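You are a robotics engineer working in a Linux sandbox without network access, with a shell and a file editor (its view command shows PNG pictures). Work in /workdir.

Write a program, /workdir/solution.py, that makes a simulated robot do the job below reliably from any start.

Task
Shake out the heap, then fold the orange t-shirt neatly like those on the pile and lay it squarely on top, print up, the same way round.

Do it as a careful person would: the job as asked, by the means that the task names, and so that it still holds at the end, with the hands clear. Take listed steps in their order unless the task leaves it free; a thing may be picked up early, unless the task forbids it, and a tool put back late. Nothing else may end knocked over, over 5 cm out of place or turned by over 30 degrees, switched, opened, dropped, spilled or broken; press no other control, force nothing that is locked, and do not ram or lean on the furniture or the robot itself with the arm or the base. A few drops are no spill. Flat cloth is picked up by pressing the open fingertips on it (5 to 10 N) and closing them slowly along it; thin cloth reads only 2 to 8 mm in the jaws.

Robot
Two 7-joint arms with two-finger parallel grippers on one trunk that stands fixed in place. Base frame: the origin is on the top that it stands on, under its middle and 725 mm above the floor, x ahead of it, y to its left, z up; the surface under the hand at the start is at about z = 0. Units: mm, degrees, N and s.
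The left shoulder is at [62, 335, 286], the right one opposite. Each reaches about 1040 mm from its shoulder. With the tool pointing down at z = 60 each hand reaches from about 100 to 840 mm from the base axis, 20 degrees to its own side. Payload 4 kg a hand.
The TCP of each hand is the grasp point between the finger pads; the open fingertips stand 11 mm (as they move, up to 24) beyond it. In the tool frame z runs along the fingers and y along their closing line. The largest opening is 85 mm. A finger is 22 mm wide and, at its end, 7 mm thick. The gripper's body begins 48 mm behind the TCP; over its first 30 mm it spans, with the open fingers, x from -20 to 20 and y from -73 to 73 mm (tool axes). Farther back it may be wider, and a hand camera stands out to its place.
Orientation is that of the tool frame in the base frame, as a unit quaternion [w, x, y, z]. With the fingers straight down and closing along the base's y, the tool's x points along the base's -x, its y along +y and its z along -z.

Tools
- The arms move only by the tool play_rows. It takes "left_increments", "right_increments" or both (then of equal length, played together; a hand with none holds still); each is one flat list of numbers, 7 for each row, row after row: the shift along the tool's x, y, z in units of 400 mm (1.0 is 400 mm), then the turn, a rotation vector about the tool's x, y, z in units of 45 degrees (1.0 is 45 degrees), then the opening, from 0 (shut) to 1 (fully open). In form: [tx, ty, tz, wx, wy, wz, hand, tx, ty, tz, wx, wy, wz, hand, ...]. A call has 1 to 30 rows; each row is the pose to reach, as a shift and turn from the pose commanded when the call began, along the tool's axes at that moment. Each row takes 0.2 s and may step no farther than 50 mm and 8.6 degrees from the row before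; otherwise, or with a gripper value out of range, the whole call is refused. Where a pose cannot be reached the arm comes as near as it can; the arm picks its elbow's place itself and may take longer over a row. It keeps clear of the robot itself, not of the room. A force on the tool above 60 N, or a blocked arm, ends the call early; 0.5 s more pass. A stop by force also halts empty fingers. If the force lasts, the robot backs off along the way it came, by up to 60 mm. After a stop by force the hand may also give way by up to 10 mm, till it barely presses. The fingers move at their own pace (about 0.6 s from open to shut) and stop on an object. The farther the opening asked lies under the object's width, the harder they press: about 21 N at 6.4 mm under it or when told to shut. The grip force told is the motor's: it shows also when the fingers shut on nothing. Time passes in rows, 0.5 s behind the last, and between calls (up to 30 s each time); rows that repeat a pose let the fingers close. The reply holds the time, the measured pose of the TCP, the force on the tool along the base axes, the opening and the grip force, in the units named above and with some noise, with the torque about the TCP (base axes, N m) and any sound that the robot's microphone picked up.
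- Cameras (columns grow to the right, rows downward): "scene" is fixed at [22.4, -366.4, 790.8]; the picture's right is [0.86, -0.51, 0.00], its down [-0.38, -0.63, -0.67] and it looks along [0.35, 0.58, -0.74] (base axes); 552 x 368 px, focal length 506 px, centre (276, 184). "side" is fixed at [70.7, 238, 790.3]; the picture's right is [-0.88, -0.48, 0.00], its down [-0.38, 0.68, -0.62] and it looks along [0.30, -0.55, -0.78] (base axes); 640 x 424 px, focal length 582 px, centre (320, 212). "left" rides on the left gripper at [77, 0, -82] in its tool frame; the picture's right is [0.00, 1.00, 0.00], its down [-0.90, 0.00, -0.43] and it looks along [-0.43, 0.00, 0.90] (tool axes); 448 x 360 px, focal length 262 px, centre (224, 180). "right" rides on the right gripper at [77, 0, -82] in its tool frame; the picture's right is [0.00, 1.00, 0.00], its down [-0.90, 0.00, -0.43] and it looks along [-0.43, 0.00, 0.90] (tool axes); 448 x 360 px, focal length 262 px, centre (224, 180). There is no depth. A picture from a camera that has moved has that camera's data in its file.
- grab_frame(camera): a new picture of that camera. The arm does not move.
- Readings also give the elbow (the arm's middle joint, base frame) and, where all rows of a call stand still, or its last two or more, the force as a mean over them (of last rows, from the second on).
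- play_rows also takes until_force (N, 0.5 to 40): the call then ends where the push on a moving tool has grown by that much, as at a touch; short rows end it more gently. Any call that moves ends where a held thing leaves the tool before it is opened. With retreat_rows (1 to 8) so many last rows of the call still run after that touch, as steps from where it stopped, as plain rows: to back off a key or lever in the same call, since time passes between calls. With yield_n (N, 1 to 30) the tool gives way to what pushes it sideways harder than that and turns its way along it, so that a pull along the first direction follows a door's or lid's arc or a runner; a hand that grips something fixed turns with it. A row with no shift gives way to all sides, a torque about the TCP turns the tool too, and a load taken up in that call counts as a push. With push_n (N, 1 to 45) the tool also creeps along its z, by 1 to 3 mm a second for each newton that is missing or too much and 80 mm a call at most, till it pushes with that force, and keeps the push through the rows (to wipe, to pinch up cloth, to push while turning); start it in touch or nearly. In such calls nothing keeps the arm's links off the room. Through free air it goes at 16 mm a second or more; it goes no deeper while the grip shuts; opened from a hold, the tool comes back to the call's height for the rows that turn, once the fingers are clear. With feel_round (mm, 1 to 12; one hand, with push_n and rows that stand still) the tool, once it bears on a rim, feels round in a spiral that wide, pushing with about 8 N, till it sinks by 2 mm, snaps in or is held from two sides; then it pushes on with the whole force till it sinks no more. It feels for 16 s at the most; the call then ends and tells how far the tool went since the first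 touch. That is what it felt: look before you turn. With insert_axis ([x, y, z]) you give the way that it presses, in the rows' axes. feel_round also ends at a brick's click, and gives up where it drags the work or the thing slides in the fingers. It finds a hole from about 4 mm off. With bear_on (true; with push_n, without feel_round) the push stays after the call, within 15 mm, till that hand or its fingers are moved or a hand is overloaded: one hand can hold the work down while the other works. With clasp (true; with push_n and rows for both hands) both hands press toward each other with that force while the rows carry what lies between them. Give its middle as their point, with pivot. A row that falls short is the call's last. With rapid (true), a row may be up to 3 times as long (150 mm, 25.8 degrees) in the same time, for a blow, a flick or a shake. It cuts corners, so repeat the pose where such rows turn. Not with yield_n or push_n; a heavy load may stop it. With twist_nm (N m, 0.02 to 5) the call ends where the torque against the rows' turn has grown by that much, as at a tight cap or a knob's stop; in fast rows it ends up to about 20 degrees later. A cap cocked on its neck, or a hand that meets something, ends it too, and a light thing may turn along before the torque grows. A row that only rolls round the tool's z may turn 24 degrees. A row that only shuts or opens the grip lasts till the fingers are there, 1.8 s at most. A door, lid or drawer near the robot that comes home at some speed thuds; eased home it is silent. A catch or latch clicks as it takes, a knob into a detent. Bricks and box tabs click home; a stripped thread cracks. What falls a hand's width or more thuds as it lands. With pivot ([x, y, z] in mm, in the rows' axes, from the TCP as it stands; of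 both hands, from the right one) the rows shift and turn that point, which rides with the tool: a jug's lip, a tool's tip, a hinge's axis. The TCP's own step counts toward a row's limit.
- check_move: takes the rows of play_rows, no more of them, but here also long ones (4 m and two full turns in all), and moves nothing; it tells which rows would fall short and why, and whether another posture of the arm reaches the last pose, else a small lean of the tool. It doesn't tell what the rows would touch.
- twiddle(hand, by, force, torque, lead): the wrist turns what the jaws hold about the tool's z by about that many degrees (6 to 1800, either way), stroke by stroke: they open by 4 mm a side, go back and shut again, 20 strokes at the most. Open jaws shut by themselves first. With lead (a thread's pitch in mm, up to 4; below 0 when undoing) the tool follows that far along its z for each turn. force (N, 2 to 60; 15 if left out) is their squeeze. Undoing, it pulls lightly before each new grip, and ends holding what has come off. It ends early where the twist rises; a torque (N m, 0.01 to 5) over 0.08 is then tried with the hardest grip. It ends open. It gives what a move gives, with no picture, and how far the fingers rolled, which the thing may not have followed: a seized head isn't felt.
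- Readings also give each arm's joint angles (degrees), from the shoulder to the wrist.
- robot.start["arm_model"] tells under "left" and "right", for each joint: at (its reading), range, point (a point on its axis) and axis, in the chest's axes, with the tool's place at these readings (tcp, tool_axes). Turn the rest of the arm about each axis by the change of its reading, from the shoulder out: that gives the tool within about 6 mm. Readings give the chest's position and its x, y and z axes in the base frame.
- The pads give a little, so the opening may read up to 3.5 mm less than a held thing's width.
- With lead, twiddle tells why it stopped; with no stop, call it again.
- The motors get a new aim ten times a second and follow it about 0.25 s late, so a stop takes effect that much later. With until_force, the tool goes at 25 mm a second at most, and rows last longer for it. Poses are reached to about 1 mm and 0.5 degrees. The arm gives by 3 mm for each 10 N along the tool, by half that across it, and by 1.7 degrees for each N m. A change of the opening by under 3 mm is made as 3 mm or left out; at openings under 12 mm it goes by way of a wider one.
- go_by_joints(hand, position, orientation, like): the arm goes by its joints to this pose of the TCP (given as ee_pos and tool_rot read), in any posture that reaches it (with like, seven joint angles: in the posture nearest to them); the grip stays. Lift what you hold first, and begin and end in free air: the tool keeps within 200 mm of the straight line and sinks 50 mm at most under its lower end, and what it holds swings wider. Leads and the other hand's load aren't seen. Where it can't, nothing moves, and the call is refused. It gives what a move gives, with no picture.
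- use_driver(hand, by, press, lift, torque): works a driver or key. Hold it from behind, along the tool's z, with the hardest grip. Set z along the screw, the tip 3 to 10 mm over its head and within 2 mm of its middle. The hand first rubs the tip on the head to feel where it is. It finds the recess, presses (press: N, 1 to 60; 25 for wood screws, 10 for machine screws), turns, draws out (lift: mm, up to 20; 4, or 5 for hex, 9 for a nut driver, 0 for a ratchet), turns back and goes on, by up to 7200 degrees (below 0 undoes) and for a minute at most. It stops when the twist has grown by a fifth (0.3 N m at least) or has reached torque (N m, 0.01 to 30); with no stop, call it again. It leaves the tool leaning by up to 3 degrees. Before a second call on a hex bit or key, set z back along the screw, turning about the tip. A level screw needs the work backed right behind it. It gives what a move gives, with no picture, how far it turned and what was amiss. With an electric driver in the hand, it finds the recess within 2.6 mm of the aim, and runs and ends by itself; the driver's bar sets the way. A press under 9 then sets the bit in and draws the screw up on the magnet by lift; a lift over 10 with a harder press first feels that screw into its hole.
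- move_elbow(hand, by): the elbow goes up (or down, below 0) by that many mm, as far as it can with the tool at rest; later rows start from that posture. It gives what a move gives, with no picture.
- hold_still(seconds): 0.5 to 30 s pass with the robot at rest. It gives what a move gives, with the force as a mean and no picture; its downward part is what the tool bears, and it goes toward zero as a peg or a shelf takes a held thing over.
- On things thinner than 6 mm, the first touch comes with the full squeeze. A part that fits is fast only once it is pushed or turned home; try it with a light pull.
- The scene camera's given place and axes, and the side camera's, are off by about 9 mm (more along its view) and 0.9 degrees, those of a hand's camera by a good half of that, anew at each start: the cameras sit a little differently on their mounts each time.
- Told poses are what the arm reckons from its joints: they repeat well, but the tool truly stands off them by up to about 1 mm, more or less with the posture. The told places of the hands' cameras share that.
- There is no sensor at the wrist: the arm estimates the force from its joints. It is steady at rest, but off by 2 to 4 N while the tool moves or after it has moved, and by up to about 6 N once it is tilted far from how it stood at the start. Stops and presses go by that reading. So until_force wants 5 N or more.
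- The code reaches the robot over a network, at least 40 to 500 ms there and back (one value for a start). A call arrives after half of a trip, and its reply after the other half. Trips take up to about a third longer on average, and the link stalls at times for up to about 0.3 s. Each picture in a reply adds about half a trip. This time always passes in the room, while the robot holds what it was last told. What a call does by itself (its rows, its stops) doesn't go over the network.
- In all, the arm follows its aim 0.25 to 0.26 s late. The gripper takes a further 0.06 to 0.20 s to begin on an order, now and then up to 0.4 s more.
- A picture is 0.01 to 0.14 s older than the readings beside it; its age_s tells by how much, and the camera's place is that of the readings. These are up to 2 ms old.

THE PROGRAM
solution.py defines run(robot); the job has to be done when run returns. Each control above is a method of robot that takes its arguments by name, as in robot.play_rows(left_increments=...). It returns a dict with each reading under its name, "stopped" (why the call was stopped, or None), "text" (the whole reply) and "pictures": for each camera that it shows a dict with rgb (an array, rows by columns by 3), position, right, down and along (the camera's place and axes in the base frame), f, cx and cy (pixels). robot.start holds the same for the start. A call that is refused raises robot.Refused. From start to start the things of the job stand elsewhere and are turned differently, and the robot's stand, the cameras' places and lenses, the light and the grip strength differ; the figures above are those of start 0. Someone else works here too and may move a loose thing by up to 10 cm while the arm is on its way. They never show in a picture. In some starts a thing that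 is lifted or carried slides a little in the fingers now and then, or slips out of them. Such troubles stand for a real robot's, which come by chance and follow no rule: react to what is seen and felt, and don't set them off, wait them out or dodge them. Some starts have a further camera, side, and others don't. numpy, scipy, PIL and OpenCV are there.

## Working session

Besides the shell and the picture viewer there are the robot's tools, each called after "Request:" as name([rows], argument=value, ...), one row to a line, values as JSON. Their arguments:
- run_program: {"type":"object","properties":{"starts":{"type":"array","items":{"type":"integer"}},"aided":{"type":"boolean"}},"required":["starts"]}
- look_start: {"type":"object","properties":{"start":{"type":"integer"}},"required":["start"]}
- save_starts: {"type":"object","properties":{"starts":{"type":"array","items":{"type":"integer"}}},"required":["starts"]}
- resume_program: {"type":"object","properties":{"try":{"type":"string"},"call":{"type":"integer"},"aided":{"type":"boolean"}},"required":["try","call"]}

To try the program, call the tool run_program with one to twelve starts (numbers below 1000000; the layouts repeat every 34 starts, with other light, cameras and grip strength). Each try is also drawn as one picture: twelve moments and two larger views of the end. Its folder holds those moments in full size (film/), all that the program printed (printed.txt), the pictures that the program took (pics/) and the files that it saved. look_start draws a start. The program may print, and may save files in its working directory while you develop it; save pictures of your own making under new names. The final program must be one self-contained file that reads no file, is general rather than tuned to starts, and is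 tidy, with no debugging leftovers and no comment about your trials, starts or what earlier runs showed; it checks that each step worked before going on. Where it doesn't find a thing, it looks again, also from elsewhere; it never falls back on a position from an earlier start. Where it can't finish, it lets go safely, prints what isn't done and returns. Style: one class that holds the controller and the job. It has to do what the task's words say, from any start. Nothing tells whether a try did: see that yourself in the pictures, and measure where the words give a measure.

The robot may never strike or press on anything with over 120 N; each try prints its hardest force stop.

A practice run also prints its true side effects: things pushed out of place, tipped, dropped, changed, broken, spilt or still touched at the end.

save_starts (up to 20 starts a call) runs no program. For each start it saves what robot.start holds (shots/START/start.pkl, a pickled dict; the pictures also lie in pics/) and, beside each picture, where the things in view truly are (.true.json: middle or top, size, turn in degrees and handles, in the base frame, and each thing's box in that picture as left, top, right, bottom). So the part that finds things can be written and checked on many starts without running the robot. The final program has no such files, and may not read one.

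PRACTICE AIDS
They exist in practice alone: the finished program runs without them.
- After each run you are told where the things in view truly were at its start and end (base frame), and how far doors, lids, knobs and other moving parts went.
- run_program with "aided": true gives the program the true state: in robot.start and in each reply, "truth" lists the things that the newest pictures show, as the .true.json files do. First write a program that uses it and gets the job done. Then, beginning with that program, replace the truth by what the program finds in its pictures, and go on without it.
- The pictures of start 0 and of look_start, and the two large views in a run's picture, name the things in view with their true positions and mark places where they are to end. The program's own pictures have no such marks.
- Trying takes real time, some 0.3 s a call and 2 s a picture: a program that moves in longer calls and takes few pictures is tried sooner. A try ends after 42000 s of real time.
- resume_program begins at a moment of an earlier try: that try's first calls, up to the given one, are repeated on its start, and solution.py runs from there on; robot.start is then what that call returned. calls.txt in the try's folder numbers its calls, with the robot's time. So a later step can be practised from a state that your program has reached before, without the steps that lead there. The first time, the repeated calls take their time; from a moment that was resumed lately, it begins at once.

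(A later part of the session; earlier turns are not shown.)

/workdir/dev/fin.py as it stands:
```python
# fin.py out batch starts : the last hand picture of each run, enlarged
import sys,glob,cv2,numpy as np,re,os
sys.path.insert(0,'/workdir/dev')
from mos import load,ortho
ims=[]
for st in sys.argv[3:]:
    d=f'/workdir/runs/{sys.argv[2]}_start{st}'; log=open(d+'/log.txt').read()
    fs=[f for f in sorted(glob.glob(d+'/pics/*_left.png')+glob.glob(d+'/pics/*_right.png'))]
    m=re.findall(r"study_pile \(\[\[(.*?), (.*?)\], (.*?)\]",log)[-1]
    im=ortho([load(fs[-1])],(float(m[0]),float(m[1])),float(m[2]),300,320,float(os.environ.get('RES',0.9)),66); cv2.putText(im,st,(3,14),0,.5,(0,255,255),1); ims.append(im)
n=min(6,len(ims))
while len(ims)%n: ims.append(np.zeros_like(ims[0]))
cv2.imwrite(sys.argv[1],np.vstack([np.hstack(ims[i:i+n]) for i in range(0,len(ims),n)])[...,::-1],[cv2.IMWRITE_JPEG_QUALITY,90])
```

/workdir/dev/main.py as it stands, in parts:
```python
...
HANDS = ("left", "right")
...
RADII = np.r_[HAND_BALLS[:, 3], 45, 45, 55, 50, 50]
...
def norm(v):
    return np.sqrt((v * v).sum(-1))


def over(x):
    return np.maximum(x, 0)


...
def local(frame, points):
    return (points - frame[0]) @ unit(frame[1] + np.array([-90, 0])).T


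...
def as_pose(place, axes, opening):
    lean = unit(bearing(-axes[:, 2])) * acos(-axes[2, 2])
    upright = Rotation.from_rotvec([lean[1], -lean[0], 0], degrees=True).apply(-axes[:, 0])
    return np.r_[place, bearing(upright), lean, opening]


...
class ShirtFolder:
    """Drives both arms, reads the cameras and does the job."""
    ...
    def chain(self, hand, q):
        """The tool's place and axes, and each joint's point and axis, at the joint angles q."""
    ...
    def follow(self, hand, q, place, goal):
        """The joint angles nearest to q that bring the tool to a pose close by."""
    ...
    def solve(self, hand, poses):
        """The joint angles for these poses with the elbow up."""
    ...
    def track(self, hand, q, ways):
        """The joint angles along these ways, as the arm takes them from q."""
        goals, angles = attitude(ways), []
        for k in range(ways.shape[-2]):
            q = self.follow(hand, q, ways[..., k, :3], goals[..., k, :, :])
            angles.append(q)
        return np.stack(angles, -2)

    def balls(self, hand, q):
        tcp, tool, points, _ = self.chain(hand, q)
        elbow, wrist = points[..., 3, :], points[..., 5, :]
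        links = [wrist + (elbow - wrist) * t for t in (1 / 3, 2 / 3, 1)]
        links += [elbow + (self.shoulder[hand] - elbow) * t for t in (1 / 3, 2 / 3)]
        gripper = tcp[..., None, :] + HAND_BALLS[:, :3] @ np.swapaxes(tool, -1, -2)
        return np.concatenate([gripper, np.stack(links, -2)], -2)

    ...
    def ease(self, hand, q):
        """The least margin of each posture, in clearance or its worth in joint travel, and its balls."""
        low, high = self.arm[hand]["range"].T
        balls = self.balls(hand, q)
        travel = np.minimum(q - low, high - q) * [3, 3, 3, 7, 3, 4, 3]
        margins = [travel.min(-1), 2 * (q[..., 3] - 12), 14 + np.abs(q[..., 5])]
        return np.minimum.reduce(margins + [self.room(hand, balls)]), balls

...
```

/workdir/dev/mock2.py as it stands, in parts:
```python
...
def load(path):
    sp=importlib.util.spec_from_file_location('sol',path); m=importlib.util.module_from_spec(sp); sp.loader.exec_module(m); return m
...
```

View /tmp/st.jpg

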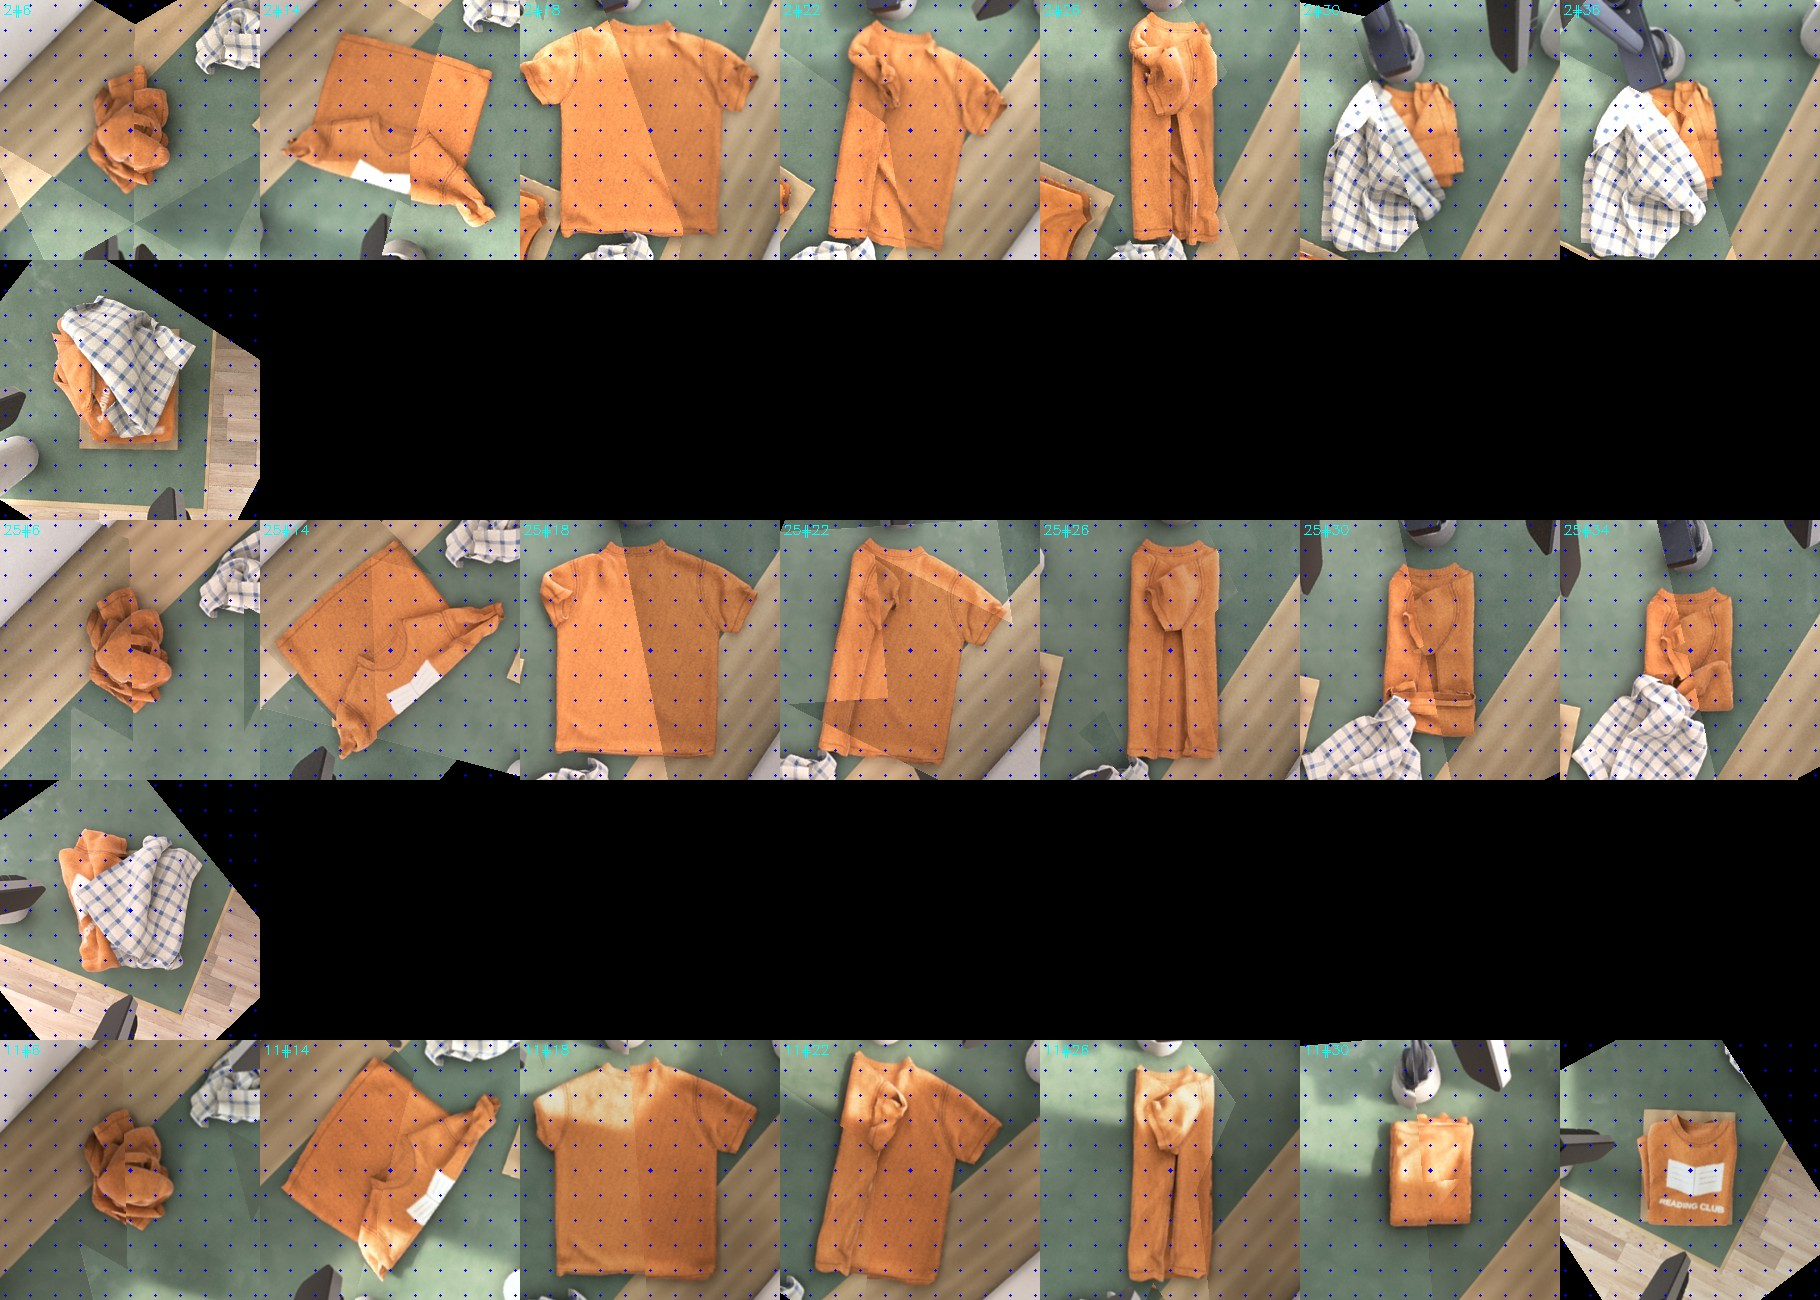

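```bash
cd /workdir; cat > /tmp/blk.py <<'E'
import sys,pickle,numpy as np
sys.path.insert(0,'/workdir/dev')
from main import *
np.set_printoptions(suppress=True,precision=0,linewidth=200)
import glob
for d in sorted(glob.glob('runs/01[2345]_start*')):
    try: calls=pickle.load(open(d+'/calls.pkl','rb'))
    except: continue
    st=int(d.split('start')[1])
    for i,(n,k,r) in enumerate(calls):
        if 'leant' in r['text'] or 'blocked' in r['text']:
            class Rb: start=pickle.load(open(f'shots/{st%34}/start.pkl','rb'))
            l=[x[:110] for x in r['text'].split('\n') if 'leant' in x or 'blocked' in x]
            print(d,i,n,r['time'],l)
            for h in HANDS:
                if h in l[0]: print('    ',h,np.array(r[h+'_joint angles']),'elbow',np.array(r[h+'_elbow']),'tcp',np.array(r[h+'_ee_pos']), 'prev', np.array(calls[i-1][2][h+'_joint angles']))
E
python3 /tmp/blk.py
```

```text
runs/015_start11 42 play_rows 194.3 ['the left upper arm leant on something, up to 31 N', 'stopped in row 12 (left hand): the arm was blocked (upper arm on something outside); the commanded pose is now']
     left [  8.  49. -30. 129. -31.  23.   6.] elbow [373. 294. 564.] tcp [197.  54.  30.] prev [ 70.  52.  -6.  81.  -6.  54. -63.]
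runs/015_start16 47 play_rows 197.5 ['the left upper arm leant on something, up to 135 N', 'stopped in row 15 (left hand): the arm was blocked (upper arm on something outside); the commanded pose is now']
     left [ -1.  42. -36. 140. -34.   9.  12.] elbow [341. 342. 599.] tcp [209.  95.  44.] prev [ 69.  65.  -1.  61. -24.  81. -55.]
runs/015_start16 48 play_rows 198.4 ['the left upper arm leant on something, up to 65 N', 'stopped in row 1 (left hand): the arm was blocked (upper arm on something outside); the commanded pose is now ']
     left [ -1.  42. -36. 140. -34.   9.  12.] elbow [341. 342. 599.] tcp [210.  95.  43.] prev [ -1.  42. -36. 140. -34.   9.  12.]
runs/015_start16 49 play_rows 199.4 ['the left upper arm leant on something, up to 51 N', 'stopped in row 1 (left hand): the arm was blocked (upper arm on something outside); the commanded pose is now ']
     left [ -1.  42. -37. 140. -34.   8.  13.] elbow [341. 341. 599.] tcp [211.  94.  42.] prev [ -1.  42. -36. 140. -34.   9.  12.]
runs/015_start16 50 play_rows 202.0 ['the left upper arm leant on something, up to 13 N']
     left [ -9.  20. -37. 134. -28.  38.   4.] elbow [194. 357. 684.] tcp [222. 110. 147.] prev [ -1.  42. -37. 140. -34.   8.  13.]
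runs/015_start2 46 play_rows 211.2 ['the left upper arm leant on something, up to 53 N', 'stopped in row 12 (left hand): the arm was blocked (upper arm on something outside); the commanded pose is now']
     left [ 17.  48. -37. 129. -26.   9.  -1.] elbow [356. 245. 572.] tcp [196. -16.  31.] prev [ 64.  68. -10.  55. -18.  81. -47.]
runs/015_start2 47 play_rows 213.0 ['the left upper arm leant on something, up to 36 N', 'stopped in row 1 (left hand): the arm was blocked (upper arm on something outside); the commanded pose is now ']
     left [ 17.  48. -38. 129. -26.   8.  -1.] elbow [358. 243. 570.] tcp [190. -21.  32.] prev [ 17.  48. -37. 129. -26.   9.  -1.]
runs/015_start2 48 play_rows 214.0 ['the left upper arm leant on something, up to 39 N', 'stopped in row 1 (left hand): the arm was blocked (upper arm on something outside); the commanded pose is now ']
     left [ 16.  48. -38. 129. -26.   9.  -0.] elbow [362. 252. 569.] tcp [197. -14.  31.] prev [ 17.  48. -38. 129. -26.   8.  -1.]
runs/015_start2 49 play_rows 215.6 ['the left upper arm leant on something, up to 30 N', 'stopped in row 3 (left hand): the arm was blocked; the commanded pose is now the measured one']
     left [ 15.  46. -38. 129. -25.  12.  -0.] elbow [354. 259. 578.] tcp [198.  -9.  40.] prev [ 16.  48. -38. 129. -26.   9.  -0.]
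runs/015_start2 50 go_by_joints 219.4 ['the left upper arm leant on something, up to 9 N']
     left [ 30. -15.  -1. 112. -15.  70.  48.] elbow [-34. 390. 692.] tcp [260. 123. 367.] prev [ 15.  46. -38. 129. -25.  12.  -0.]
runs/015_start25 91 play_rows 371.3 ['stopped in row 7 (left hand): the arm was blocked (arm near the other arm); the commanded pose is now the meas']
     left [ 78.  42.   6.  55. -18.  67. -22.] elbow [123.  57. 600.] tcp [ 168. -349.  274.] prev [ 76.  61.   8.  38. -28.  54. -40.]
runs/015_start28 83 play_rows 325.2 ['stopped in row 5 (left hand): the arm was blocked (arm near the other arm); the commanded pose is now the meas']
     left [ 73.  44.  -5.  54.  -5.  67. -26.] elbow [151.  51. 587.] tcp [ 193. -346.  251.] prev [ 72.  57.  -3.  42. -10.  61. -35.]
```

```bash
cd /workdir; cat > /tmp/trk.py <<'E'
import sys,pickle,numpy as np,re
sys.path.insert(0,'/workdir/dev')
from main import *
np.set_printoptions(suppress=True,precision=0,linewidth=200)
import glob
data=[]
for d in sorted(glob.glob('runs/01[345]_start*')):
    try: calls=pickle.load(open(d+'/calls.pkl','rb'))
    except: continue
    st=int(d.split('start')[1])
    class Rb: start=pickle.load(open(f'shots/{st%34}/start.pkl','rb'))
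    job=ShirtFolder(Rb)
    for i,(n,k,r) in enumerate(calls):
        if n!='play_rows' or i==0 or 'push_n' in k or 'until_force' in k: continue
        p=calls[i-1][2]
        for h in HANDS:
            if h+'_increments' not in k: continue
            inc=np.array(k[h+'_increments']).reshape(-1,7)
            m=re.search(r'stopped in row (\d+)',r['text'])
            if m: inc=inc[:int(m[1])]
            R0=Rotation.from_quat(np.roll(p[h+'_tool_rot'],-1))
            P=np.array(p[h+'_ee_pos'])+R0.apply(inc[:,:3]*400); G=(R0*Rotation.from_rotvec(inc[:,3:6]*45,degrees=True)).as_matrix()
            q0=np.array(p[h+'_joint angles']); q1=np.array(r[h+'_joint angles'])
            data.append((d,i,h,st,q0,P,G,q1,np.array(r[h+'_elbow']),bool(m)))
pickle.dump(data,open('/tmp/trk.pkl','wb'))
errs=[]
for d,i,h,st,q0,P,G,q1,el,stopped in data:
    class Rb: start=pickle.load(open(f'shots/{st%34}/start.pkl','rb'))
    job=ShirtFolder(Rb) if 'last' not in dir() or last!=st else job; last=st
    q=q0; qs=[]
    for a,b in zip(P,G): q=job.follow(h,q,a,b); qs.append(q)
    qs=np.array(qs)
    e=norm(job.chain(h,q)[2][3]-job.chain(h,q1)[2][3]); errs.append(e)
    if e>60: print(d[5:],i,h[0],len(P),round(e),q0,'pred',q,'real',q1,'max4',qs[:,3].max().round(),'min6',np.abs(qs[:,5]).min().round(),'S'*stopped)
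print(np.percentile(errs,[50,75,90,95,99]),len(errs)); print(job.arm['left']['range'].tolist())
E
python3 /tmp/trk.py | tail -60
```

```text
013_start30 61 r 4 344 [ 70.  37. -13.  96.  17.  56. -20.] pred [ 74.  44. -11.  99.  20.  46. -26.] real [ 42.  84. -98.  96.  81. 106. -68.] max4 99.0 min6 46.0 
013_start30 76 l 18 355 [  82.   30.   13.  141.   19.   10. -155.] pred [  31.   69.  -10.   39.    4.   89. -102.] real [  69.   26.    4.  136.   16.   19. -147.] max4 136.0 min6 20.0 
013_start30 76 r 18 581 [113.  34.  29. 145.  55.  -2. -58.] pred [-13.  67. -49.  73.  25.  79.  54.] real [111.  34.  28. 145.  56.  -1. -58.] max4 146.0 min6 2.0 
013_start30 101 r 30 103 [  59.   34.   15.  130.   18.   16. -152.] pred [-36.  33.  -0.  98. -28.  57.  46.] real [-59.  39. -36.  97.  -2.  52.  24.] max4 127.0 min6 24.0 
015_start2 49 l 3 84 [ 16.  48. -38. 129. -26.   9.  -0.] pred [ 11.  35. -38. 127. -26.  24.  -3.] real [ 15.  46. -38. 129. -25.  12.  -0.] max4 129.0 min6 9.0 S
015_start25 93 l 12 191 [ 78.  42.   6.  55. -18.  67. -22.] pred [82. 15.  3. 80. -1. 86.  1.] real [ 78.  41.   6.  56. -17.  68. -21.] max4 80.0 min6 68.0 
015_start25 93 r 12 186 [-97.  14.   5.  78.  -2.  88.  76.] pred [-78. -14. -14. 120. -24.  72.  86.] real [-94.  11.   4.  82.  -2.  86.  75.] max4 120.0 min6 72.0 
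015_start33 37 l 17 119 [ 15. -11.   1. 109. -18.  73.  65.] pred [ 67.  53.  -3.  55.  -9.  83. -56.] real [ 54.  40.  -5.  66. -10.  81. -31.] max4 106.0 min6 74.0 
015_start8 20 r 25 103 [ 20. -14.  -5. 121. -14.  58.  41.] pred [  22.   26.  -51.   86.   26.   96. -165.] real [  54.   18.   -1.   87.   11.   90. -147.] max4 122.0 min6 55.0 
015_start8 53 r 14 81 [ 72.  40.  -3. 114. -11.  38. -40.] pred [ -8.  39.  -1. 140. -42.  31.  74.] real [-24.  43. -22. 139. -17.  24.  47.] max4 141.0 min6 31.0 
[ 2.  3.  6.  9. 39.] 2712
[[-175.0, 175.0], [-126.0, 126.0], [-175.0, 175.0], [2.0, 145.0], [-175.0, 175.0], [-117.0, 117.0], [-175.0, 175.0]]
```

```bash
cd /workdir; cat > /tmp/trk2.py <<'E'
import sys,pickle,numpy as np,re
sys.path.insert(0,'/workdir/dev')
from main import *
np.set_printoptions(suppress=True,precision=0,linewidth=200)
for st,i in ((16,47),(2,46),(11,42)):
    d=f'runs/015_start{st}'; calls=pickle.load(open(d+'/calls.pkl','rb'))
    class Rb: start=pickle.load(open(f'shots/{st%34}/start.pkl','rb'))
    job=ShirtFolder(Rb); import glob
    vars(job).update(pickle.load(open(sorted(glob.glob(d+'/state*.pkl'))[1],'rb')))
    h='left'
    for j in range(i-5,i): print(j,calls[j][0],np.array(calls[j][2]['left_joint angles']),np.array(calls[j][2]['left_ee_pos']))
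    n,k,r=calls[i]; p=calls[i-1][2]
    inc=np.array(k[h+'_increments']).reshape(-1,7)
    R0=Rotation.from_quat(np.roll(p[h+'_tool_rot'],-1))
    P=np.array(p[h+'_ee_pos'])+R0.apply(inc[:,:3]*400); G=(R0*Rotation.from_rotvec(inc[:,3:6]*45,degrees=True)).as_matrix()
    poses=np.array([as_pose(a,b,0) for a,b in zip(P,G)])
    q0=np.array(p[h+'_joint angles'])
    print('solve',job.solve(h,as_pose(p[h+'_ee_pos'],R0.as_matrix(),0)))
    for sub in (1,3):
        q=job.track(h,q0,poses[::-1][::sub][::-1]); e,b=job.ease(h,q)
        print(sub,e,'\n',q[-1], 'wall', -local(job.wall,b[:,-3,:2])[:,1].round())
E
python3 /tmp/trk2.py
```

```text
42 go_by_joints [ 68.  62.   0.  46. -24.  98. -61.] [ 143. -224.  137.]
43 go_by_joints [ 68.  62.   0.  46. -24.  98. -61.] [ 143. -224.  137.]
44 play_rows [ 68.  66.   0.  49. -24.  91. -58.] [ 143. -224.   67.]
45 play_rows [ 70.  67.  -0.  56. -25.  84. -57.] [ 117. -213.   29.]
46 play_rows [ 69.  65.  -1.  61. -24.  81. -55.] [ 119. -196.   27.]
solve [ 69.  65.   0.  61. -25.  81. -54.]
1 [46. 58. 72. 77. 73. 66. 60. 54. 51. 48. 45. 44. 41. 34. 33.] 
 [  9.  41. -16. 140. -70.  21.  53.] wall [412. 404. 395. 386. 375. 363. 349. 322. 297. 284. 266. 243. 208. 159. 105.]
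3 [72. 66. 50. 44. 31.] 
 [  6.  42. -20. 141. -71.  19.  53.] wall [396. 364. 296. 240.  90.]
41 play_rows [ 65.  72.  -9.  37. -17.  96. -52.] [ 162. -250.   67.]
42 play_rows [ 66.  72.  -9.  45. -17.  88. -51.] [ 137. -240.   30.]
43 play_rows [ 65.  69. -10.  52. -17.  83. -48.] [ 137. -223.   28.]
44 play_rows [ 64.  68. -10.  54. -17.  82. -48.] [ 138. -222.   26.]
45 play_rows [ 64.  68. -10.  55. -18.  81. -47.] [ 138. -218.   27.]
solve [ 68.  67.   0.  56. -26.  83. -43.]
1 [42. 52. 65. 70. 62. 55. 50. 45. 40. 36. 30. -5.] 
 [ 14.  49. -37. 128. -29.  11.   5.] wall [330. 325. 321. 318. 314. 312. 281. 248. 213. 168. 112.  50.]
3 [66. 55. 40. -3.] 
 [ 15.  49. -35. 129. -34.  11.  10.] wall [322. 313. 207.  52.]
37 play_rows [ 25. -20.   5. 115. -15.  74.  57.] [248. 177. 366.]
38 play_rows [ 69.  45.  -6.  70.  -6.  72. -65.] [ 172. -203.  146.]
39 play_rows [ 69.  50.  -6.  74.  -5.  64. -64.] [ 172. -203.   79.]
40 play_rows [ 70.  53.  -6.  77.  -5.  58. -64.] [ 162. -199.   33.]
41 play_rows [ 70.  52.  -6.  81.  -6.  54. -63.] [ 163. -184.   29.]
solve [ 73.  52.   0.  81. -12.  55. -59.]
1 [65. 63. 60. 59. 55. 52. 48. 45. 42. 41. 38. 10.] 
 [  6.  50. -32. 129. -28.  22.   3.] wall [389. 373. 364. 354. 345. 335. 302. 267. 227. 179. 122.  65.]
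3 [60. 52. 42. 19.] 
 [  7.  49. -29. 129. -30.  24.   6.] wall [364. 336. 219.  74.]
```

```bash
cd /workdir; cat > /tmp/blk2.py <<'E'
import sys,pickle,numpy as np,re
sys.path.insert(0,'/workdir/dev')
from main import *
np.set_printoptions(suppress=True,precision=0,linewidth=200)
import glob
allg=[]
for d in sorted(glob.glob('runs/01[2345]_start*')):
    try: calls=pickle.load(open(d+'/calls.pkl','rb'))
    except: continue
    st=int(d.split('start')[1])
    class Rb: start=pickle.load(open(f'shots/{st%34}/start.pkl','rb'))
    job=ShirtFolder(Rb)
    for i,(n,k,r) in enumerate(calls):
        if n!='play_rows' or i==0: continue
        p=calls[i-1][2]; tr={}
        N=len(list(v for a,v in k.items() if 'incr' in a)[0])//7
        for h in HANDS:
            q=np.array(p[h+'_joint angles']); qs=[]
            if h+'_increments' not in k: tr[h]=np.tile(q,(N,1)); continue
            inc=np.array(k[h+'_increments']).reshape(-1,7)
            R0=Rotation.from_quat(np.roll(p[h+'_tool_rot'],-1))
            P=np.array(p[h+'_ee_pos'])+R0.apply(inc[:,:3]*400); G=(R0*Rotation.from_rotvec(inc[:,3:6]*45,degrees=True)).as_matrix()
            for a,b in zip(P,G): q=job.follow(h,q,a,b); qs.append(q)
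            tr[h]=np.array(qs)
        a,b=job.balls('left',tr['left']),job.balls('right',tr['right'])
        D=norm(a[:,:,None]-b[:,None])-RADII[:,None]-RADII
        g=D.min((1,2)); met='meet the' in r['text']
        kk=g.argmin(); ij=np.unravel_index(D[kk].argmin(),D[kk].shape)
        if met or g.min()<12:
            l=[x[x.find('row'):][:150] for x in r['text'].split('\n') if 'meet the' in x]
            print(d[5:],i,N,'min',round(g.min()),'row',kk+1,tuple(map(int,ij)),l)
E
python3 /tmp/blk2.py
```

```text
012_start10 96 16 min 5 row 15 (6, 8) []
012_start10 98 2 min 11 row 1 (6, 8) []
012_start10 106 9 min 10 row 8 (6, 8) []
012_start10 107 2 min 12 row 1 (6, 5) []
012_start10 112 5 min 10 row 1 (4, 5) []
012_start17 16 25 min -4 row 17 (5, 1) []
012_start26 7 13 min 2 row 13 (10, 12) []
012_start26 61 10 min 11 row 10 (10, 10) []
012_start27 87 18 min 4 row 11 (4, 4) []
012_start30 13 23 min -7 row 4 (10, 13) []
012_start6 71 11 min 8 row 11 (6, 5) []
012_start6 72 2 min 6 row 2 (10, 15) []
012_start6 73 3 min 7 row 1 (10, 15) []
012_start6 74 10 min 11 row 1 (7, 5) []
012_start6 76 14 min 23 row 14 (10, 12) ['row 14 (row 14: the arm would meet the other arm; short by 18.0 mm and 2.0 degrees)']
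012_start6 77 4 min 10 row 4 (6, 12) []
012_start9 14 27 min 2 row 21 (3, 1) []
012_start9 17 18 min -20 row 18 (12, 12) []
012_start9 18 4 min 2 row 1 (12, 12) []
012_start9 37 2 min 25 row 1 (10, 9) ["row 1 (row 1: the arm would meet the robot's body; short by 21.0 mm and 0.0 degrees)"]
012_start9 38 4 min 32 row 1 (10, 9) ["row 1 (row 1: the arm would meet the robot's body; short by 36.0 mm and 0.0 degrees)"]
012_start9 40 4 min -5 row 4 (10, 11) []
012_start9 50 4 min 37 row 1 (10, 9) ["row 2 (row 2: the arm would meet the robot's body; short by 25.0 mm and 0.0 degrees)"]
012_start9 62 3 min 56 row 3 (11, 15) ["row 1 (row 1: the arm would meet the robot's body; short by 22.0 mm and 0.0 degrees)"]
012_start9 75 3 min 50 row 1 (10, 9) ["row 1 (row 1: the arm would meet the robot's body; short by 15.0 mm and 0.0 degrees)"]
013_start26 12 25 min 6 row 8 (10, 14) []
013_start27 12 10 min 10 row 10 (4, 4) []
013_start27 13 26 min 6 row 1 (4, 4) []
013_start30 59 13 min -14 row 13 (14, 10) ['row 12 (row 12: the arm would meet the other arm; short by 12.0 mm and 1.0 degrees)']
013_start30 60 3 min -1 row 3 (14, 11) ['row 3 (row 3: the arm would meet the other arm; short by 31.0 mm and 1.0 degrees)']
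013_start30 61 4 min 14 row 2 (15, 10) ['row 2 (row 2: the arm would meet the other arm; short by 17.0 mm and 0.0 degrees)']
013_start30 63 4 min 32 row 4 (14, 10) ['row 2 (row 2: the arm would meet the other arm; short by 37.0 mm and 0.0 degrees)']
013_start30 71 12 min 11 row 12 (5, 4) []
013_start30 73 2 min 11 row 2 (5, 4) []
013_start30 74 3 min 7 row 3 (5, 4) []
013_start30 75 10 min 8 row 3 (5, 4) []
013_start30 76 18 min 8 row 18 (5, 4) []
013_start30 82 7 min 11 row 7 (5, 4) []
013_start30 84 2 min 10 row 2 (5, 4) []
013_start30 85 3 min 9 row 3 (5, 4) []
013_start30 86 10 min 9 row 1 (5, 4) []
013_start30 87 18 min 9 row 18 (5, 4) []
013_start30 88 4 min 10 row 1 (5, 4) []
015_start11 7 15 min -1 row 15 (10, 12) ['row 15 (row 15: the arm would meet the other arm; short by 12.0 mm and 2.0 degrees)']
015_start16 41 11 min -1 row 8 (10, 11) []
015_start25 86 3 min 10 row 3 (4, 5) []
015_start25 87 11 min 11 row 1 (4, 5) []
015_start25 88 30 min 11 row 30 (4, 5) []
015_start25 89 8 min 11 row 5 (4, 2) []
015_start25 91 13 min 24 row 7 (1, 15) ['row 7 (row 7: the arm would meet the other arm; short by 33.0 mm and 5.0 degrees)']
015_start25 93 12 min 28 row 3 (1, 15) ['row 1 (row 1: the arm would meet the other arm; short by 10.0 mm and 1.0 degrees)']
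015_start28 6 15 min -2 row 15 (10, 12) ['row 15 (row 15: the arm would meet the other arm; short by 11.0 mm and 1.0 degrees)']
015_start29 48 14 min 23 row 14 (14, 11) ["row 13 (row 13: the arm would meet the robot's body; short by 4.0 mm and 0.0 degrees)"]
015_start33 37 17 min 8 row 15 (10, 12) ['row 14 (row 14: the arm would meet the other arm; short by 23.0 mm and 3.0 degrees)']
015_start33 62 1 min 9 row 1 (5, 5) []
015_start33 63 2 min 9 row 2 (5, 5) []
015_start33 64 3 min 9 row 1 (5, 5) []
015_start33 65 11 min 8 row 3 (5, 5) []
```

```bash
cd /workdir; cat > /tmp/blk3.py <<'E'
import sys,pickle,numpy as np,re
sys.path.insert(0,'/workdir/dev')
from main import *
np.set_printoptions(suppress=True,precision=0,linewidth=200)
import glob
for d in sorted(glob.glob('runs/01[345]_start*')):
    try: calls=pickle.load(open(d+'/calls.pkl','rb'))
    except: continue
    st=int(d.split('start')[1])
    class Rb: start=pickle.load(open(f'shots/{st%34}/start.pkl','rb'))
    job=ShirtFolder(Rb)
    for i,(n,k,r) in enumerate(calls):
        if n!='play_rows' or i==0: continue
        p=calls[i-1][2]; tr={}
        for h in HANDS:
            q=np.array(p[h+'_joint angles']); qs=[]
            if h+'_increments' not in k: continue
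            inc=np.array(k[h+'_increments']).reshape(-1,7)
            R0=Rotation.from_quat(np.roll(p[h+'_tool_rot'],-1))
            P=np.array(p[h+'_ee_pos'])+R0.apply(inc[:,:3]*400); G=(R0*Rotation.from_rotvec(inc[:,3:6]*45,degrees=True)).as_matrix()
            for a,b in zip(P,G): q=job.follow(h,q,a,b); qs.append(q)
            B=job.balls(h,np.array(qs))
            for side,s in job.shoulder.items():
                nn=11 if side==h else 16
                g=np.hypot(norm(B[:,:nn,:2]-s[:2]),over(B[:,:nn,2]-s[2]))-55-RADII[:nn]
                kk,bb=np.unravel_index(g.argmin(),g.shape)
                if g.min()<26 or ('near the other' in r['text'] and g.min()<60): print(d[5:],i,h,side,round(g.min()),'row',kk+1,'ball',bb,B[kk,bb],'BLOCK' if 'meet' in r['text'] or 'near the other' in r['text'] else '')
print(job.shoulder)
for st,i in ((25,91),(28,83)):
    r=pickle.load(open(f'runs/015_start{st}/calls.pkl','rb'))[i][2]; print(r['text'][:900])
    a,b=(job.balls(h,np.array(r[h+'_joint angles'])) for h in HANDS); D=norm(a[:,None]-b)-RADII[:,None]-RADII; print(np.sort(D.ravel())[:4],[divmod(int(x),16) for x in np.argsort(D.ravel())[:4]]); print(a[[0,1,2,3,4,5]],b[13:])
E
python3 /tmp/blk3.py
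```

```text
013_start10 57 right left 22 row 3 ball 2 [156. 297.  85.] 
013_start10 58 right left 22 row 3 ball 2 [156. 297.  84.] 
013_start30 61 left right 24 row 1 ball 10 [ -25. -232.  308.] BLOCK
013_start30 62 left right 11 row 10 ball 10 [  -3. -231.  299.] 
013_start30 63 left right 12 row 1 ball 10 [  -0. -228.  295.] BLOCK
013_start31 41 left right 23 row 3 ball 1 [ 161. -322.   83.] 
013_start31 42 left right 23 row 3 ball 1 [ 162. -322.   83.] 
013_start31 52 left right 23 row 3 ball 1 [ 161. -316.   82.] 
013_start31 53 left right 23 row 3 ball 1 [ 161. -316.   83.] 
013_start4 62 left right 26 row 18 ball 10 [  46. -200.  310.] 
013_start4 63 left right 23 row 1 ball 10 [  47. -202.  307.] 
013_start8 41 left right 25 row 3 ball 5 [ 160. -304.  164.] 
013_start8 42 left right 25 row 3 ball 5 [ 160. -303.  163.] 
015_start16 45 left right 22 row 3 ball 1 [ 143. -271.   69.] 
015_start16 46 left right 21 row 4 ball 1 [ 141. -271.   68.] 
015_start2 42 left right 22 row 3 ball 1 [ 155. -296.   75.] 
015_start2 43 left right 22 row 3 ball 1 [ 155. -296.   75.] 
015_start20 44 left right 22 row 3 ball 1 [ 152. -288.   77.] 
015_start20 45 left right 22 row 4 ball 1 [ 152. -288.   76.] 
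015_start24 40 left right 22 row 3 ball 1 [ 161. -322.   74.] 
015_start24 41 left right 22 row 4 ball 1 [ 160. -321.   73.] 
015_start25 36 left right 25 row 3 ball 1 [ 148. -274.   86.] 
015_start25 37 left right 24 row 4 ball 1 [ 147. -274.   86.] 
015_start25 91 left right 18 row 6 ball 1 [ 135. -339.  347.] BLOCK
015_start25 93 left right 19 row 1 ball 1 [ 135. -339.  348.] BLOCK
015_start28 83 left right 23 row 4 ball 1 [ 152. -331.  328.] BLOCK
015_start8 28 right right 22 row 30 ball 1 [ 111. -416.   94.] 
015_start8 29 right right 21 row 3 ball 1 [ 105. -420.  190.] 
015_start8 64 left right 23 row 3 ball 4 [ 100. -232.  198.] 
{'left': array([ 60., 330., 286.]), 'right': array([  60., -330.,  286.])}
time: 371.3
left_ee_pos: [167.8, -349.4, 274.2]
left_tool_rot: [0.184, 0.9, -0.396, 0.012]
left_wrist_force: [0.1, -0.1, 1.2]
left_torque: [0.13, 0.23, -0.14]
left_grip_width: 85.1
left_finger_force: 0.2
left_joint angles: [78.2, 41.7, 5.9, 55.2, -17.6, 66.6, -22.2]
left_elbow: [123.0, 56.8, 599.9]
left hand out of reach, approached as far as the arm can: row 7 (row 7: the arm would meet the other arm; short by 33.0 mm and 5.0 degrees)
right_ee_pos: [292.0, -546.3, 253.0]
right_tool_rot: [-0.138, 0.984, -0.07, 0.087]
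right_wrist_force: [-1.8, 0.1, 0.6]
right_torque: [-0.05, -0.16, 0.0]
right_grip_width: 85.1
right_finger_force: 0.0
right_joint angles: [-72.0, 10.2, -14.1, 109.6, -16.1, 68.5, 56.9]
right_elbow: [77.0, -401.0, 700.0]
left joints allow a turn about the tool's z of: [10.0, -80.0]
right joints allow a turn about the tool's z of: [240.0, -120.0]
chest position: [-0.1, 0.2, 285
[37. 41. 42. 50.] [(1, 15), (3, 15), (8, 15), (5, 15)]
[[ 169. -346.  285.]
 [ 141. -358.  343.]
 [ 207. -302.  313.]
 [ 180. -316.  367.]
 [ 233. -378.  367.]
 [ 152. -275.  383.]] [[  77. -401.  700.]
 [  71. -377.  562.]
 [  66. -354.  424.]]
time: 325.2
left_ee_pos: [193.0, -345.6, 250.7]
left_tool_rot: [0.151, 0.901, -0.407, 0.029]
left_wrist_force: [-0.9, -0.2, -0.2]
left_torque: [0.04, -0.3, 0.18]
left_grip_width: 85.2
left_finger_force: 0.3
left_joint angles: [73.1, 44.3, -4.6, 53.5, -5.2, 66.7, -25.9]
left_elbow: [151.1, 50.9, 587.1]
right_ee_pos: [326.3, -524.2, 229.2]
right_tool_rot: [-0.159, 0.969, -0.172, 0.072]
right_wrist_force: [-0.1, 0.3, 0.2]
right_torque: [-0.12, 0.07, 0.03]
right_grip_width: 85.2
right_finger_force: 0.2
right_joint angles: [-69.6, 13.4, -18.8, 111.5, -16.9, 62.7, 39.6]
right_elbow: [88.1, -421.9, 696.0]
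left joints allow a turn about the tool's z of: [20.0, -110.0]
right joints allow a turn about the tool's z of: [220.0, -230.0]
chest position: [-0.0, 0.1, 285.6]
chest axes: [[1.0, 0.0, 0.0], [0.0, 1.0, 0.0], [0.0, 0.0, 1.0]]
stops so far: 1
stopped in row 5 (left hand): the arm was blocked (
[55. 66. 67. 72.] [(8, 15), (3, 15), (1, 15), (6, 15)]
[[ 194. -342.  262.]
 [ 163. -357.  317.]
 [ 231. -300.  295.]
 [ 200. -316.  346.]
 [ 252. -378.  346.]
 [ 172. -276.  362.]] [[  88. -422.  696.]
 [  78. -391.  559.]
 [  69. -361.  423.]]
```

```bash
cd /workdir; grep -l -i "left the\|leaves\|slip\|LOST" runs/01*_start*/log.txt | tr '\n' ' '; echo; grep -i "left the\|leaves\|slip\|LOST" runs/01*_start*/log.txt | cut -c1-220; echo; tail -12 runs/015_start8/log.txt | cut -c1-260; RES=1.0 python3 dev/fin.py /tmp/fin.jpg 015 11 12 16 18 20 24 28 29 33 8
```

```text
runs/013_start12/log.txt runs/013_start30/log.txt runs/015_start8/log.txt 
runs/013_start12/log.txt:[2388 134.5] lay LOST
runs/013_start30/log.txt:[3414 277.4] lay LOST
runs/015_start8/log.txt:[5368 275.2] play ['stopped in row 6 (left hand): the held thing left the tool; the commanded pose is now the measured one']
runs/015_start8/log.txt:[5759 284.6] lay LOST

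[5041 246.9] swing ('right', True, 1)
[5051 249.0] study_pile ([[376, -509], 57], [187, 227], 51, 'T', ([381.0, -508.0, 37.0], 57.0))
[5065 253.2] swing ('right', True, 0)
[5083 258.4] play ["stopped in row 18 (right hand): the force on the tool changed by as much as was asked; the commanded pose now lies on the row's line, as far along as "]
[5089 259.8] feel_pile (48, 0)
[5089 259.8] corners [[-77, 3], [75, -2]]
[5108 265.3] swing ('left', True, 1)
[5116 268.0] swing ('right', True, 0)
[5276 273.4] pinch (True, 'want', 0, [(8.4, 30), (7.2, 27)], {'r': ([333, -214], 'l-10p12', 24), 'l': ([273, -74], 'l-10p1', 39)}, 83)
[5368 275.2] play ['stopped in row 6 (left hand): the held thing left the tool; the commanded pose is now the measured one']
[5759 284.6] lay LOST
[5759 284.6] end T own[[112, -195], [186, -269], [208, -236], [216, -238]] neck[114, -232, 2] open0.25 top40.0 [[127.0, -287.0, 6.0], [333.0, -219.0, 7.0], [266.0, -69.0, 19.0], [84.0, -150.0, 8.0]]
```

View /tmp/fin.jpg

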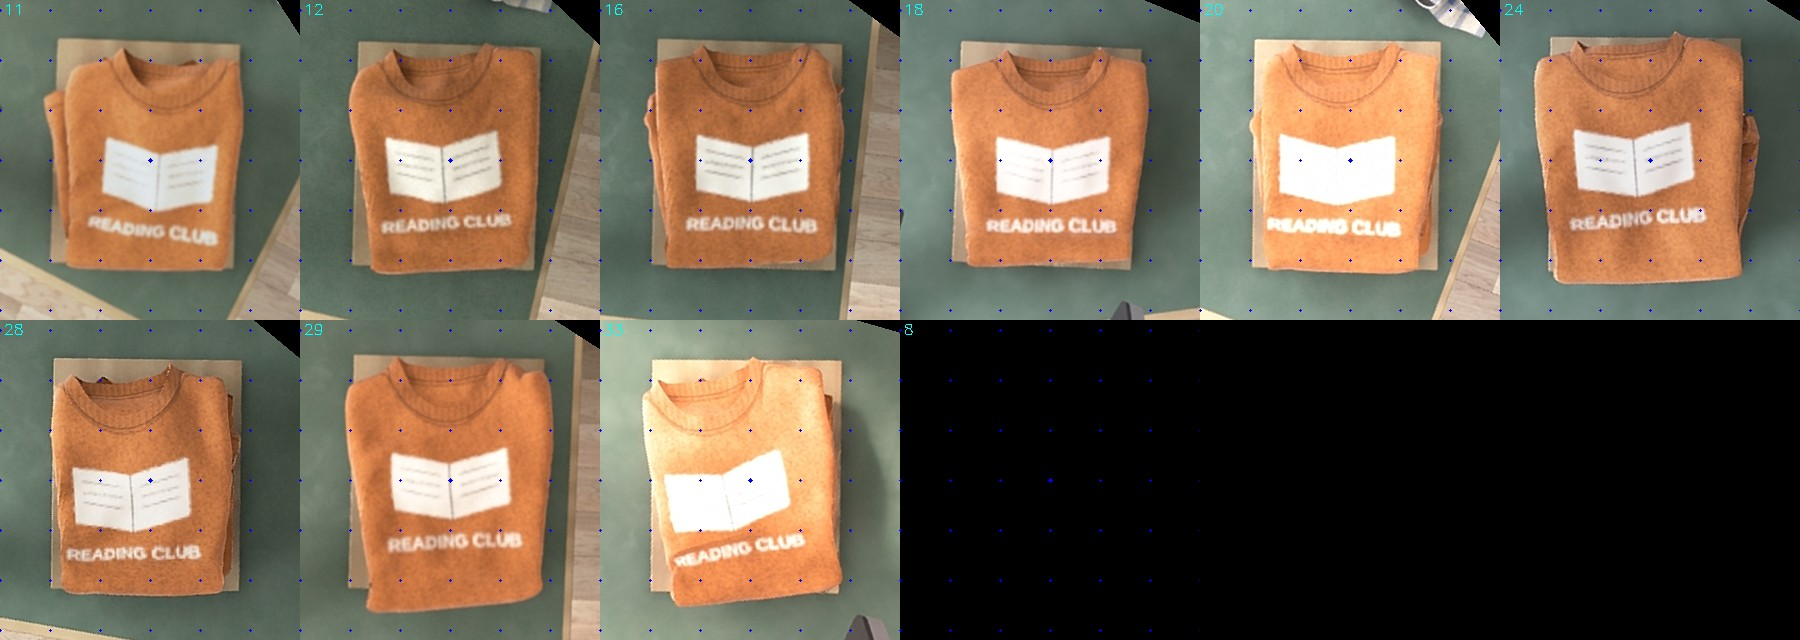

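```bash
cd /workdir; RES=1.5 SKIP=2 N=5 python3 dev/stages.py /tmp/st.jpg 015 28 33 12 18; for s in 28 33 12 18; do grep "pinch\|align\|corners" runs/015_start$s/log.txt | tail -9 | cut -c1-200; echo; done
```

```text
[3075 145.3] pinch (True, 'want', 0, [(4.0, 26), (2.8, 26)], {'r': ([535, 8], 'l-3p1', 14), 'l': ([301, 163], 'l-3p1', 19)}, 29)
[3881 169.2] align [[[506, -38], 177], 428]
[4046 184.1] pinch (True, 'want', 0, [(3.6, 26), (2.0, 30)], {'l': ([473, -202], 'l-3p0', 26), 'r': ([166, -211], 'l-3p26', 30)}, 39)
[4433 220.5] pinch (True, 'want', 0, [(2.4, 28), (1.6, 26)], {'r': ([488, 118], 'l-3p0', 30), 'l': ([213, 228], 'l-3p18', 32)}, 51)
[4745 238.6] align [[[513, -42], 178], 437]
[4745 238.6] corners [[-71, -3], [69, -7]]
[4941 257.0] pinch (True, 'want', 0, [(4.4, 27), (2.8, 26)], {'r': ([513, -113], 'l-6p9', 3), 'l': ([523, 27], 'l-6p0', 14)}, 62)
[5333 294.5] corners [[-68, -4], [70, -1]]
[5587 310.0] pinch (True, 'want', 0, [(6.4, 30), (7.2, 29)], {'r': ([300, -99], 'l-10p17', 26), 'l': ([303, 38], 'l-10p0', 23)}, 80)

[2950 146.7] pinch (True, 'want', 0, [(3.6, 26), (2.6, 28)], {'r': ([470, -166], 'l-3p0', 20), 'l': ([478, 109], 'l-3p1', 21)}, 31)
[3732 166.4] align [[[577, -63], 169], 434]
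[3885 183.5] pinch (True, 'want', 0, [(2.0, 28), (2.3, 28)], {'r': ([521, -223], 'l-3p0', 22), 'l': ([198, -227], 'l-3p15', 35)}, 42)
[4306 216.2] pinch (True, 'want', 0, [(2.3, 26), (4.0, 31)], {'r': ([582, 97], 'l-3p22', 30), 'l': ([358, 200], 'l-3p2', 30)}, 53)
[4599 235.7] align [[[582, -71], 169], 439]
[4599 235.7] corners [[-71, -2], [76, -5]]
[4827 267.5] pinch (True, 'want', 13, [(5.3, 27), (5.3, 29)], {'r': ([570, -141], 'l-6p4', 8), 'l': ([602, 3], 'l-6p4', 8)}, 66)
[5162 296.6] corners [[-74, 2], [68, -3]]
[5350 310.6] pinch (True, 'want', 0, [(7.3, 30), (5.9, 31)], {'r': ([365, -102], 'l-16p16', 24), 'l': ([398, 37], 'l-16p0', 15)}, 84)

[2865 120.1] pinch (True, 'want', 0, [(5.3, 26), (2.5, 26)], {'r': ([369, -246], 'l-3p0', 23), 'l': ([582, -80], 'l-3p0', 22)}, 30)
[3634 141.8] align [[[550, 44], 206], 423]
[3789 156.1] pinch (True, 'want', 0, [(2.5, 27), (3.1, 29)], {'l': ([602, -113], 'l-3p6', 26), 'r': ([326, -273], 'l-3p2', 30)}, 41)
[4332 188.2] pinch (True, 'want', 0, [(2.5, 26), (1.9, 27)], {'l': ([459, 176], 'l-3p0', 31), 'r': ([213, 106], 'l-3p1', 30)}, 51)
[4587 202.7] align [[[560, 43], 205], 432]
[4587 202.7] corners [[-69, 5], [71, -7]]
[4746 219.6] pinch (True, 'want', 0, [(5.3, 28), (6.8, 28)], {'r': ([585, -22], 'l-6p21', 3), 'l': ([538, 110], 'l-6p7', 28)}, 62)
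[5081 252.1] corners [[-71, 2], [70, -3]]
[5293 266.5] pinch (True, 'want', 0, [(4.7, 32), (7.8, 29)], {'r': ([400, -110], 'l-10p16', 25), 'l': ([346, 20], 'l-10p0', 37)}, 79)

[2682 105.8] pinch (True, 'want', 0, [(6.4, 26), (3.2, 28)], {'r': ([569, -11], 'l-3p19', 20), 'l': ([327, 131], 'l-3p0', 18)}, 31)
[3409 126.7] align [[[533, -71], 167], 420]
[3669 148.9] pinch (True, 'want', 0, [(6.4, 29), (2.4, 26)], {'r': ([476, -218], 'l-3p1', 30), 'l': ([206, -185], 'l-3p0', 25)}, 44)
[4007 173.6] pinch (True, 'want', 0, [(2.8, 26), (3.6, 26)], {'r': ([546, 95], 'l-3p1', 30), 'l': ([272, 198], 'l-3p2', 30)}, 52)
[4258 187.2] align [[[540, -74], 168], 427]
[4258 187.2] corners [[-68, -11], [64, -4]]
[4426 204.8] pinch (True, 'want', 0, [(5.6, 29), (3.6, 26)], {'r': ([536, -143], 'l-6p10', 15), 'l': ([558, -13], 'l-6p2', 7)}, 62)
[4770 232.6] corners [[-73, -2], [72, -3]]
[4973 244.4] pinch (True, 'want', 0, [(6.0, 31), (8.4, 31)], {'r': ([326, -103], 'l-10p14', 25), 'l': ([358, 39], 'l-10p0', 16)}, 78)
```

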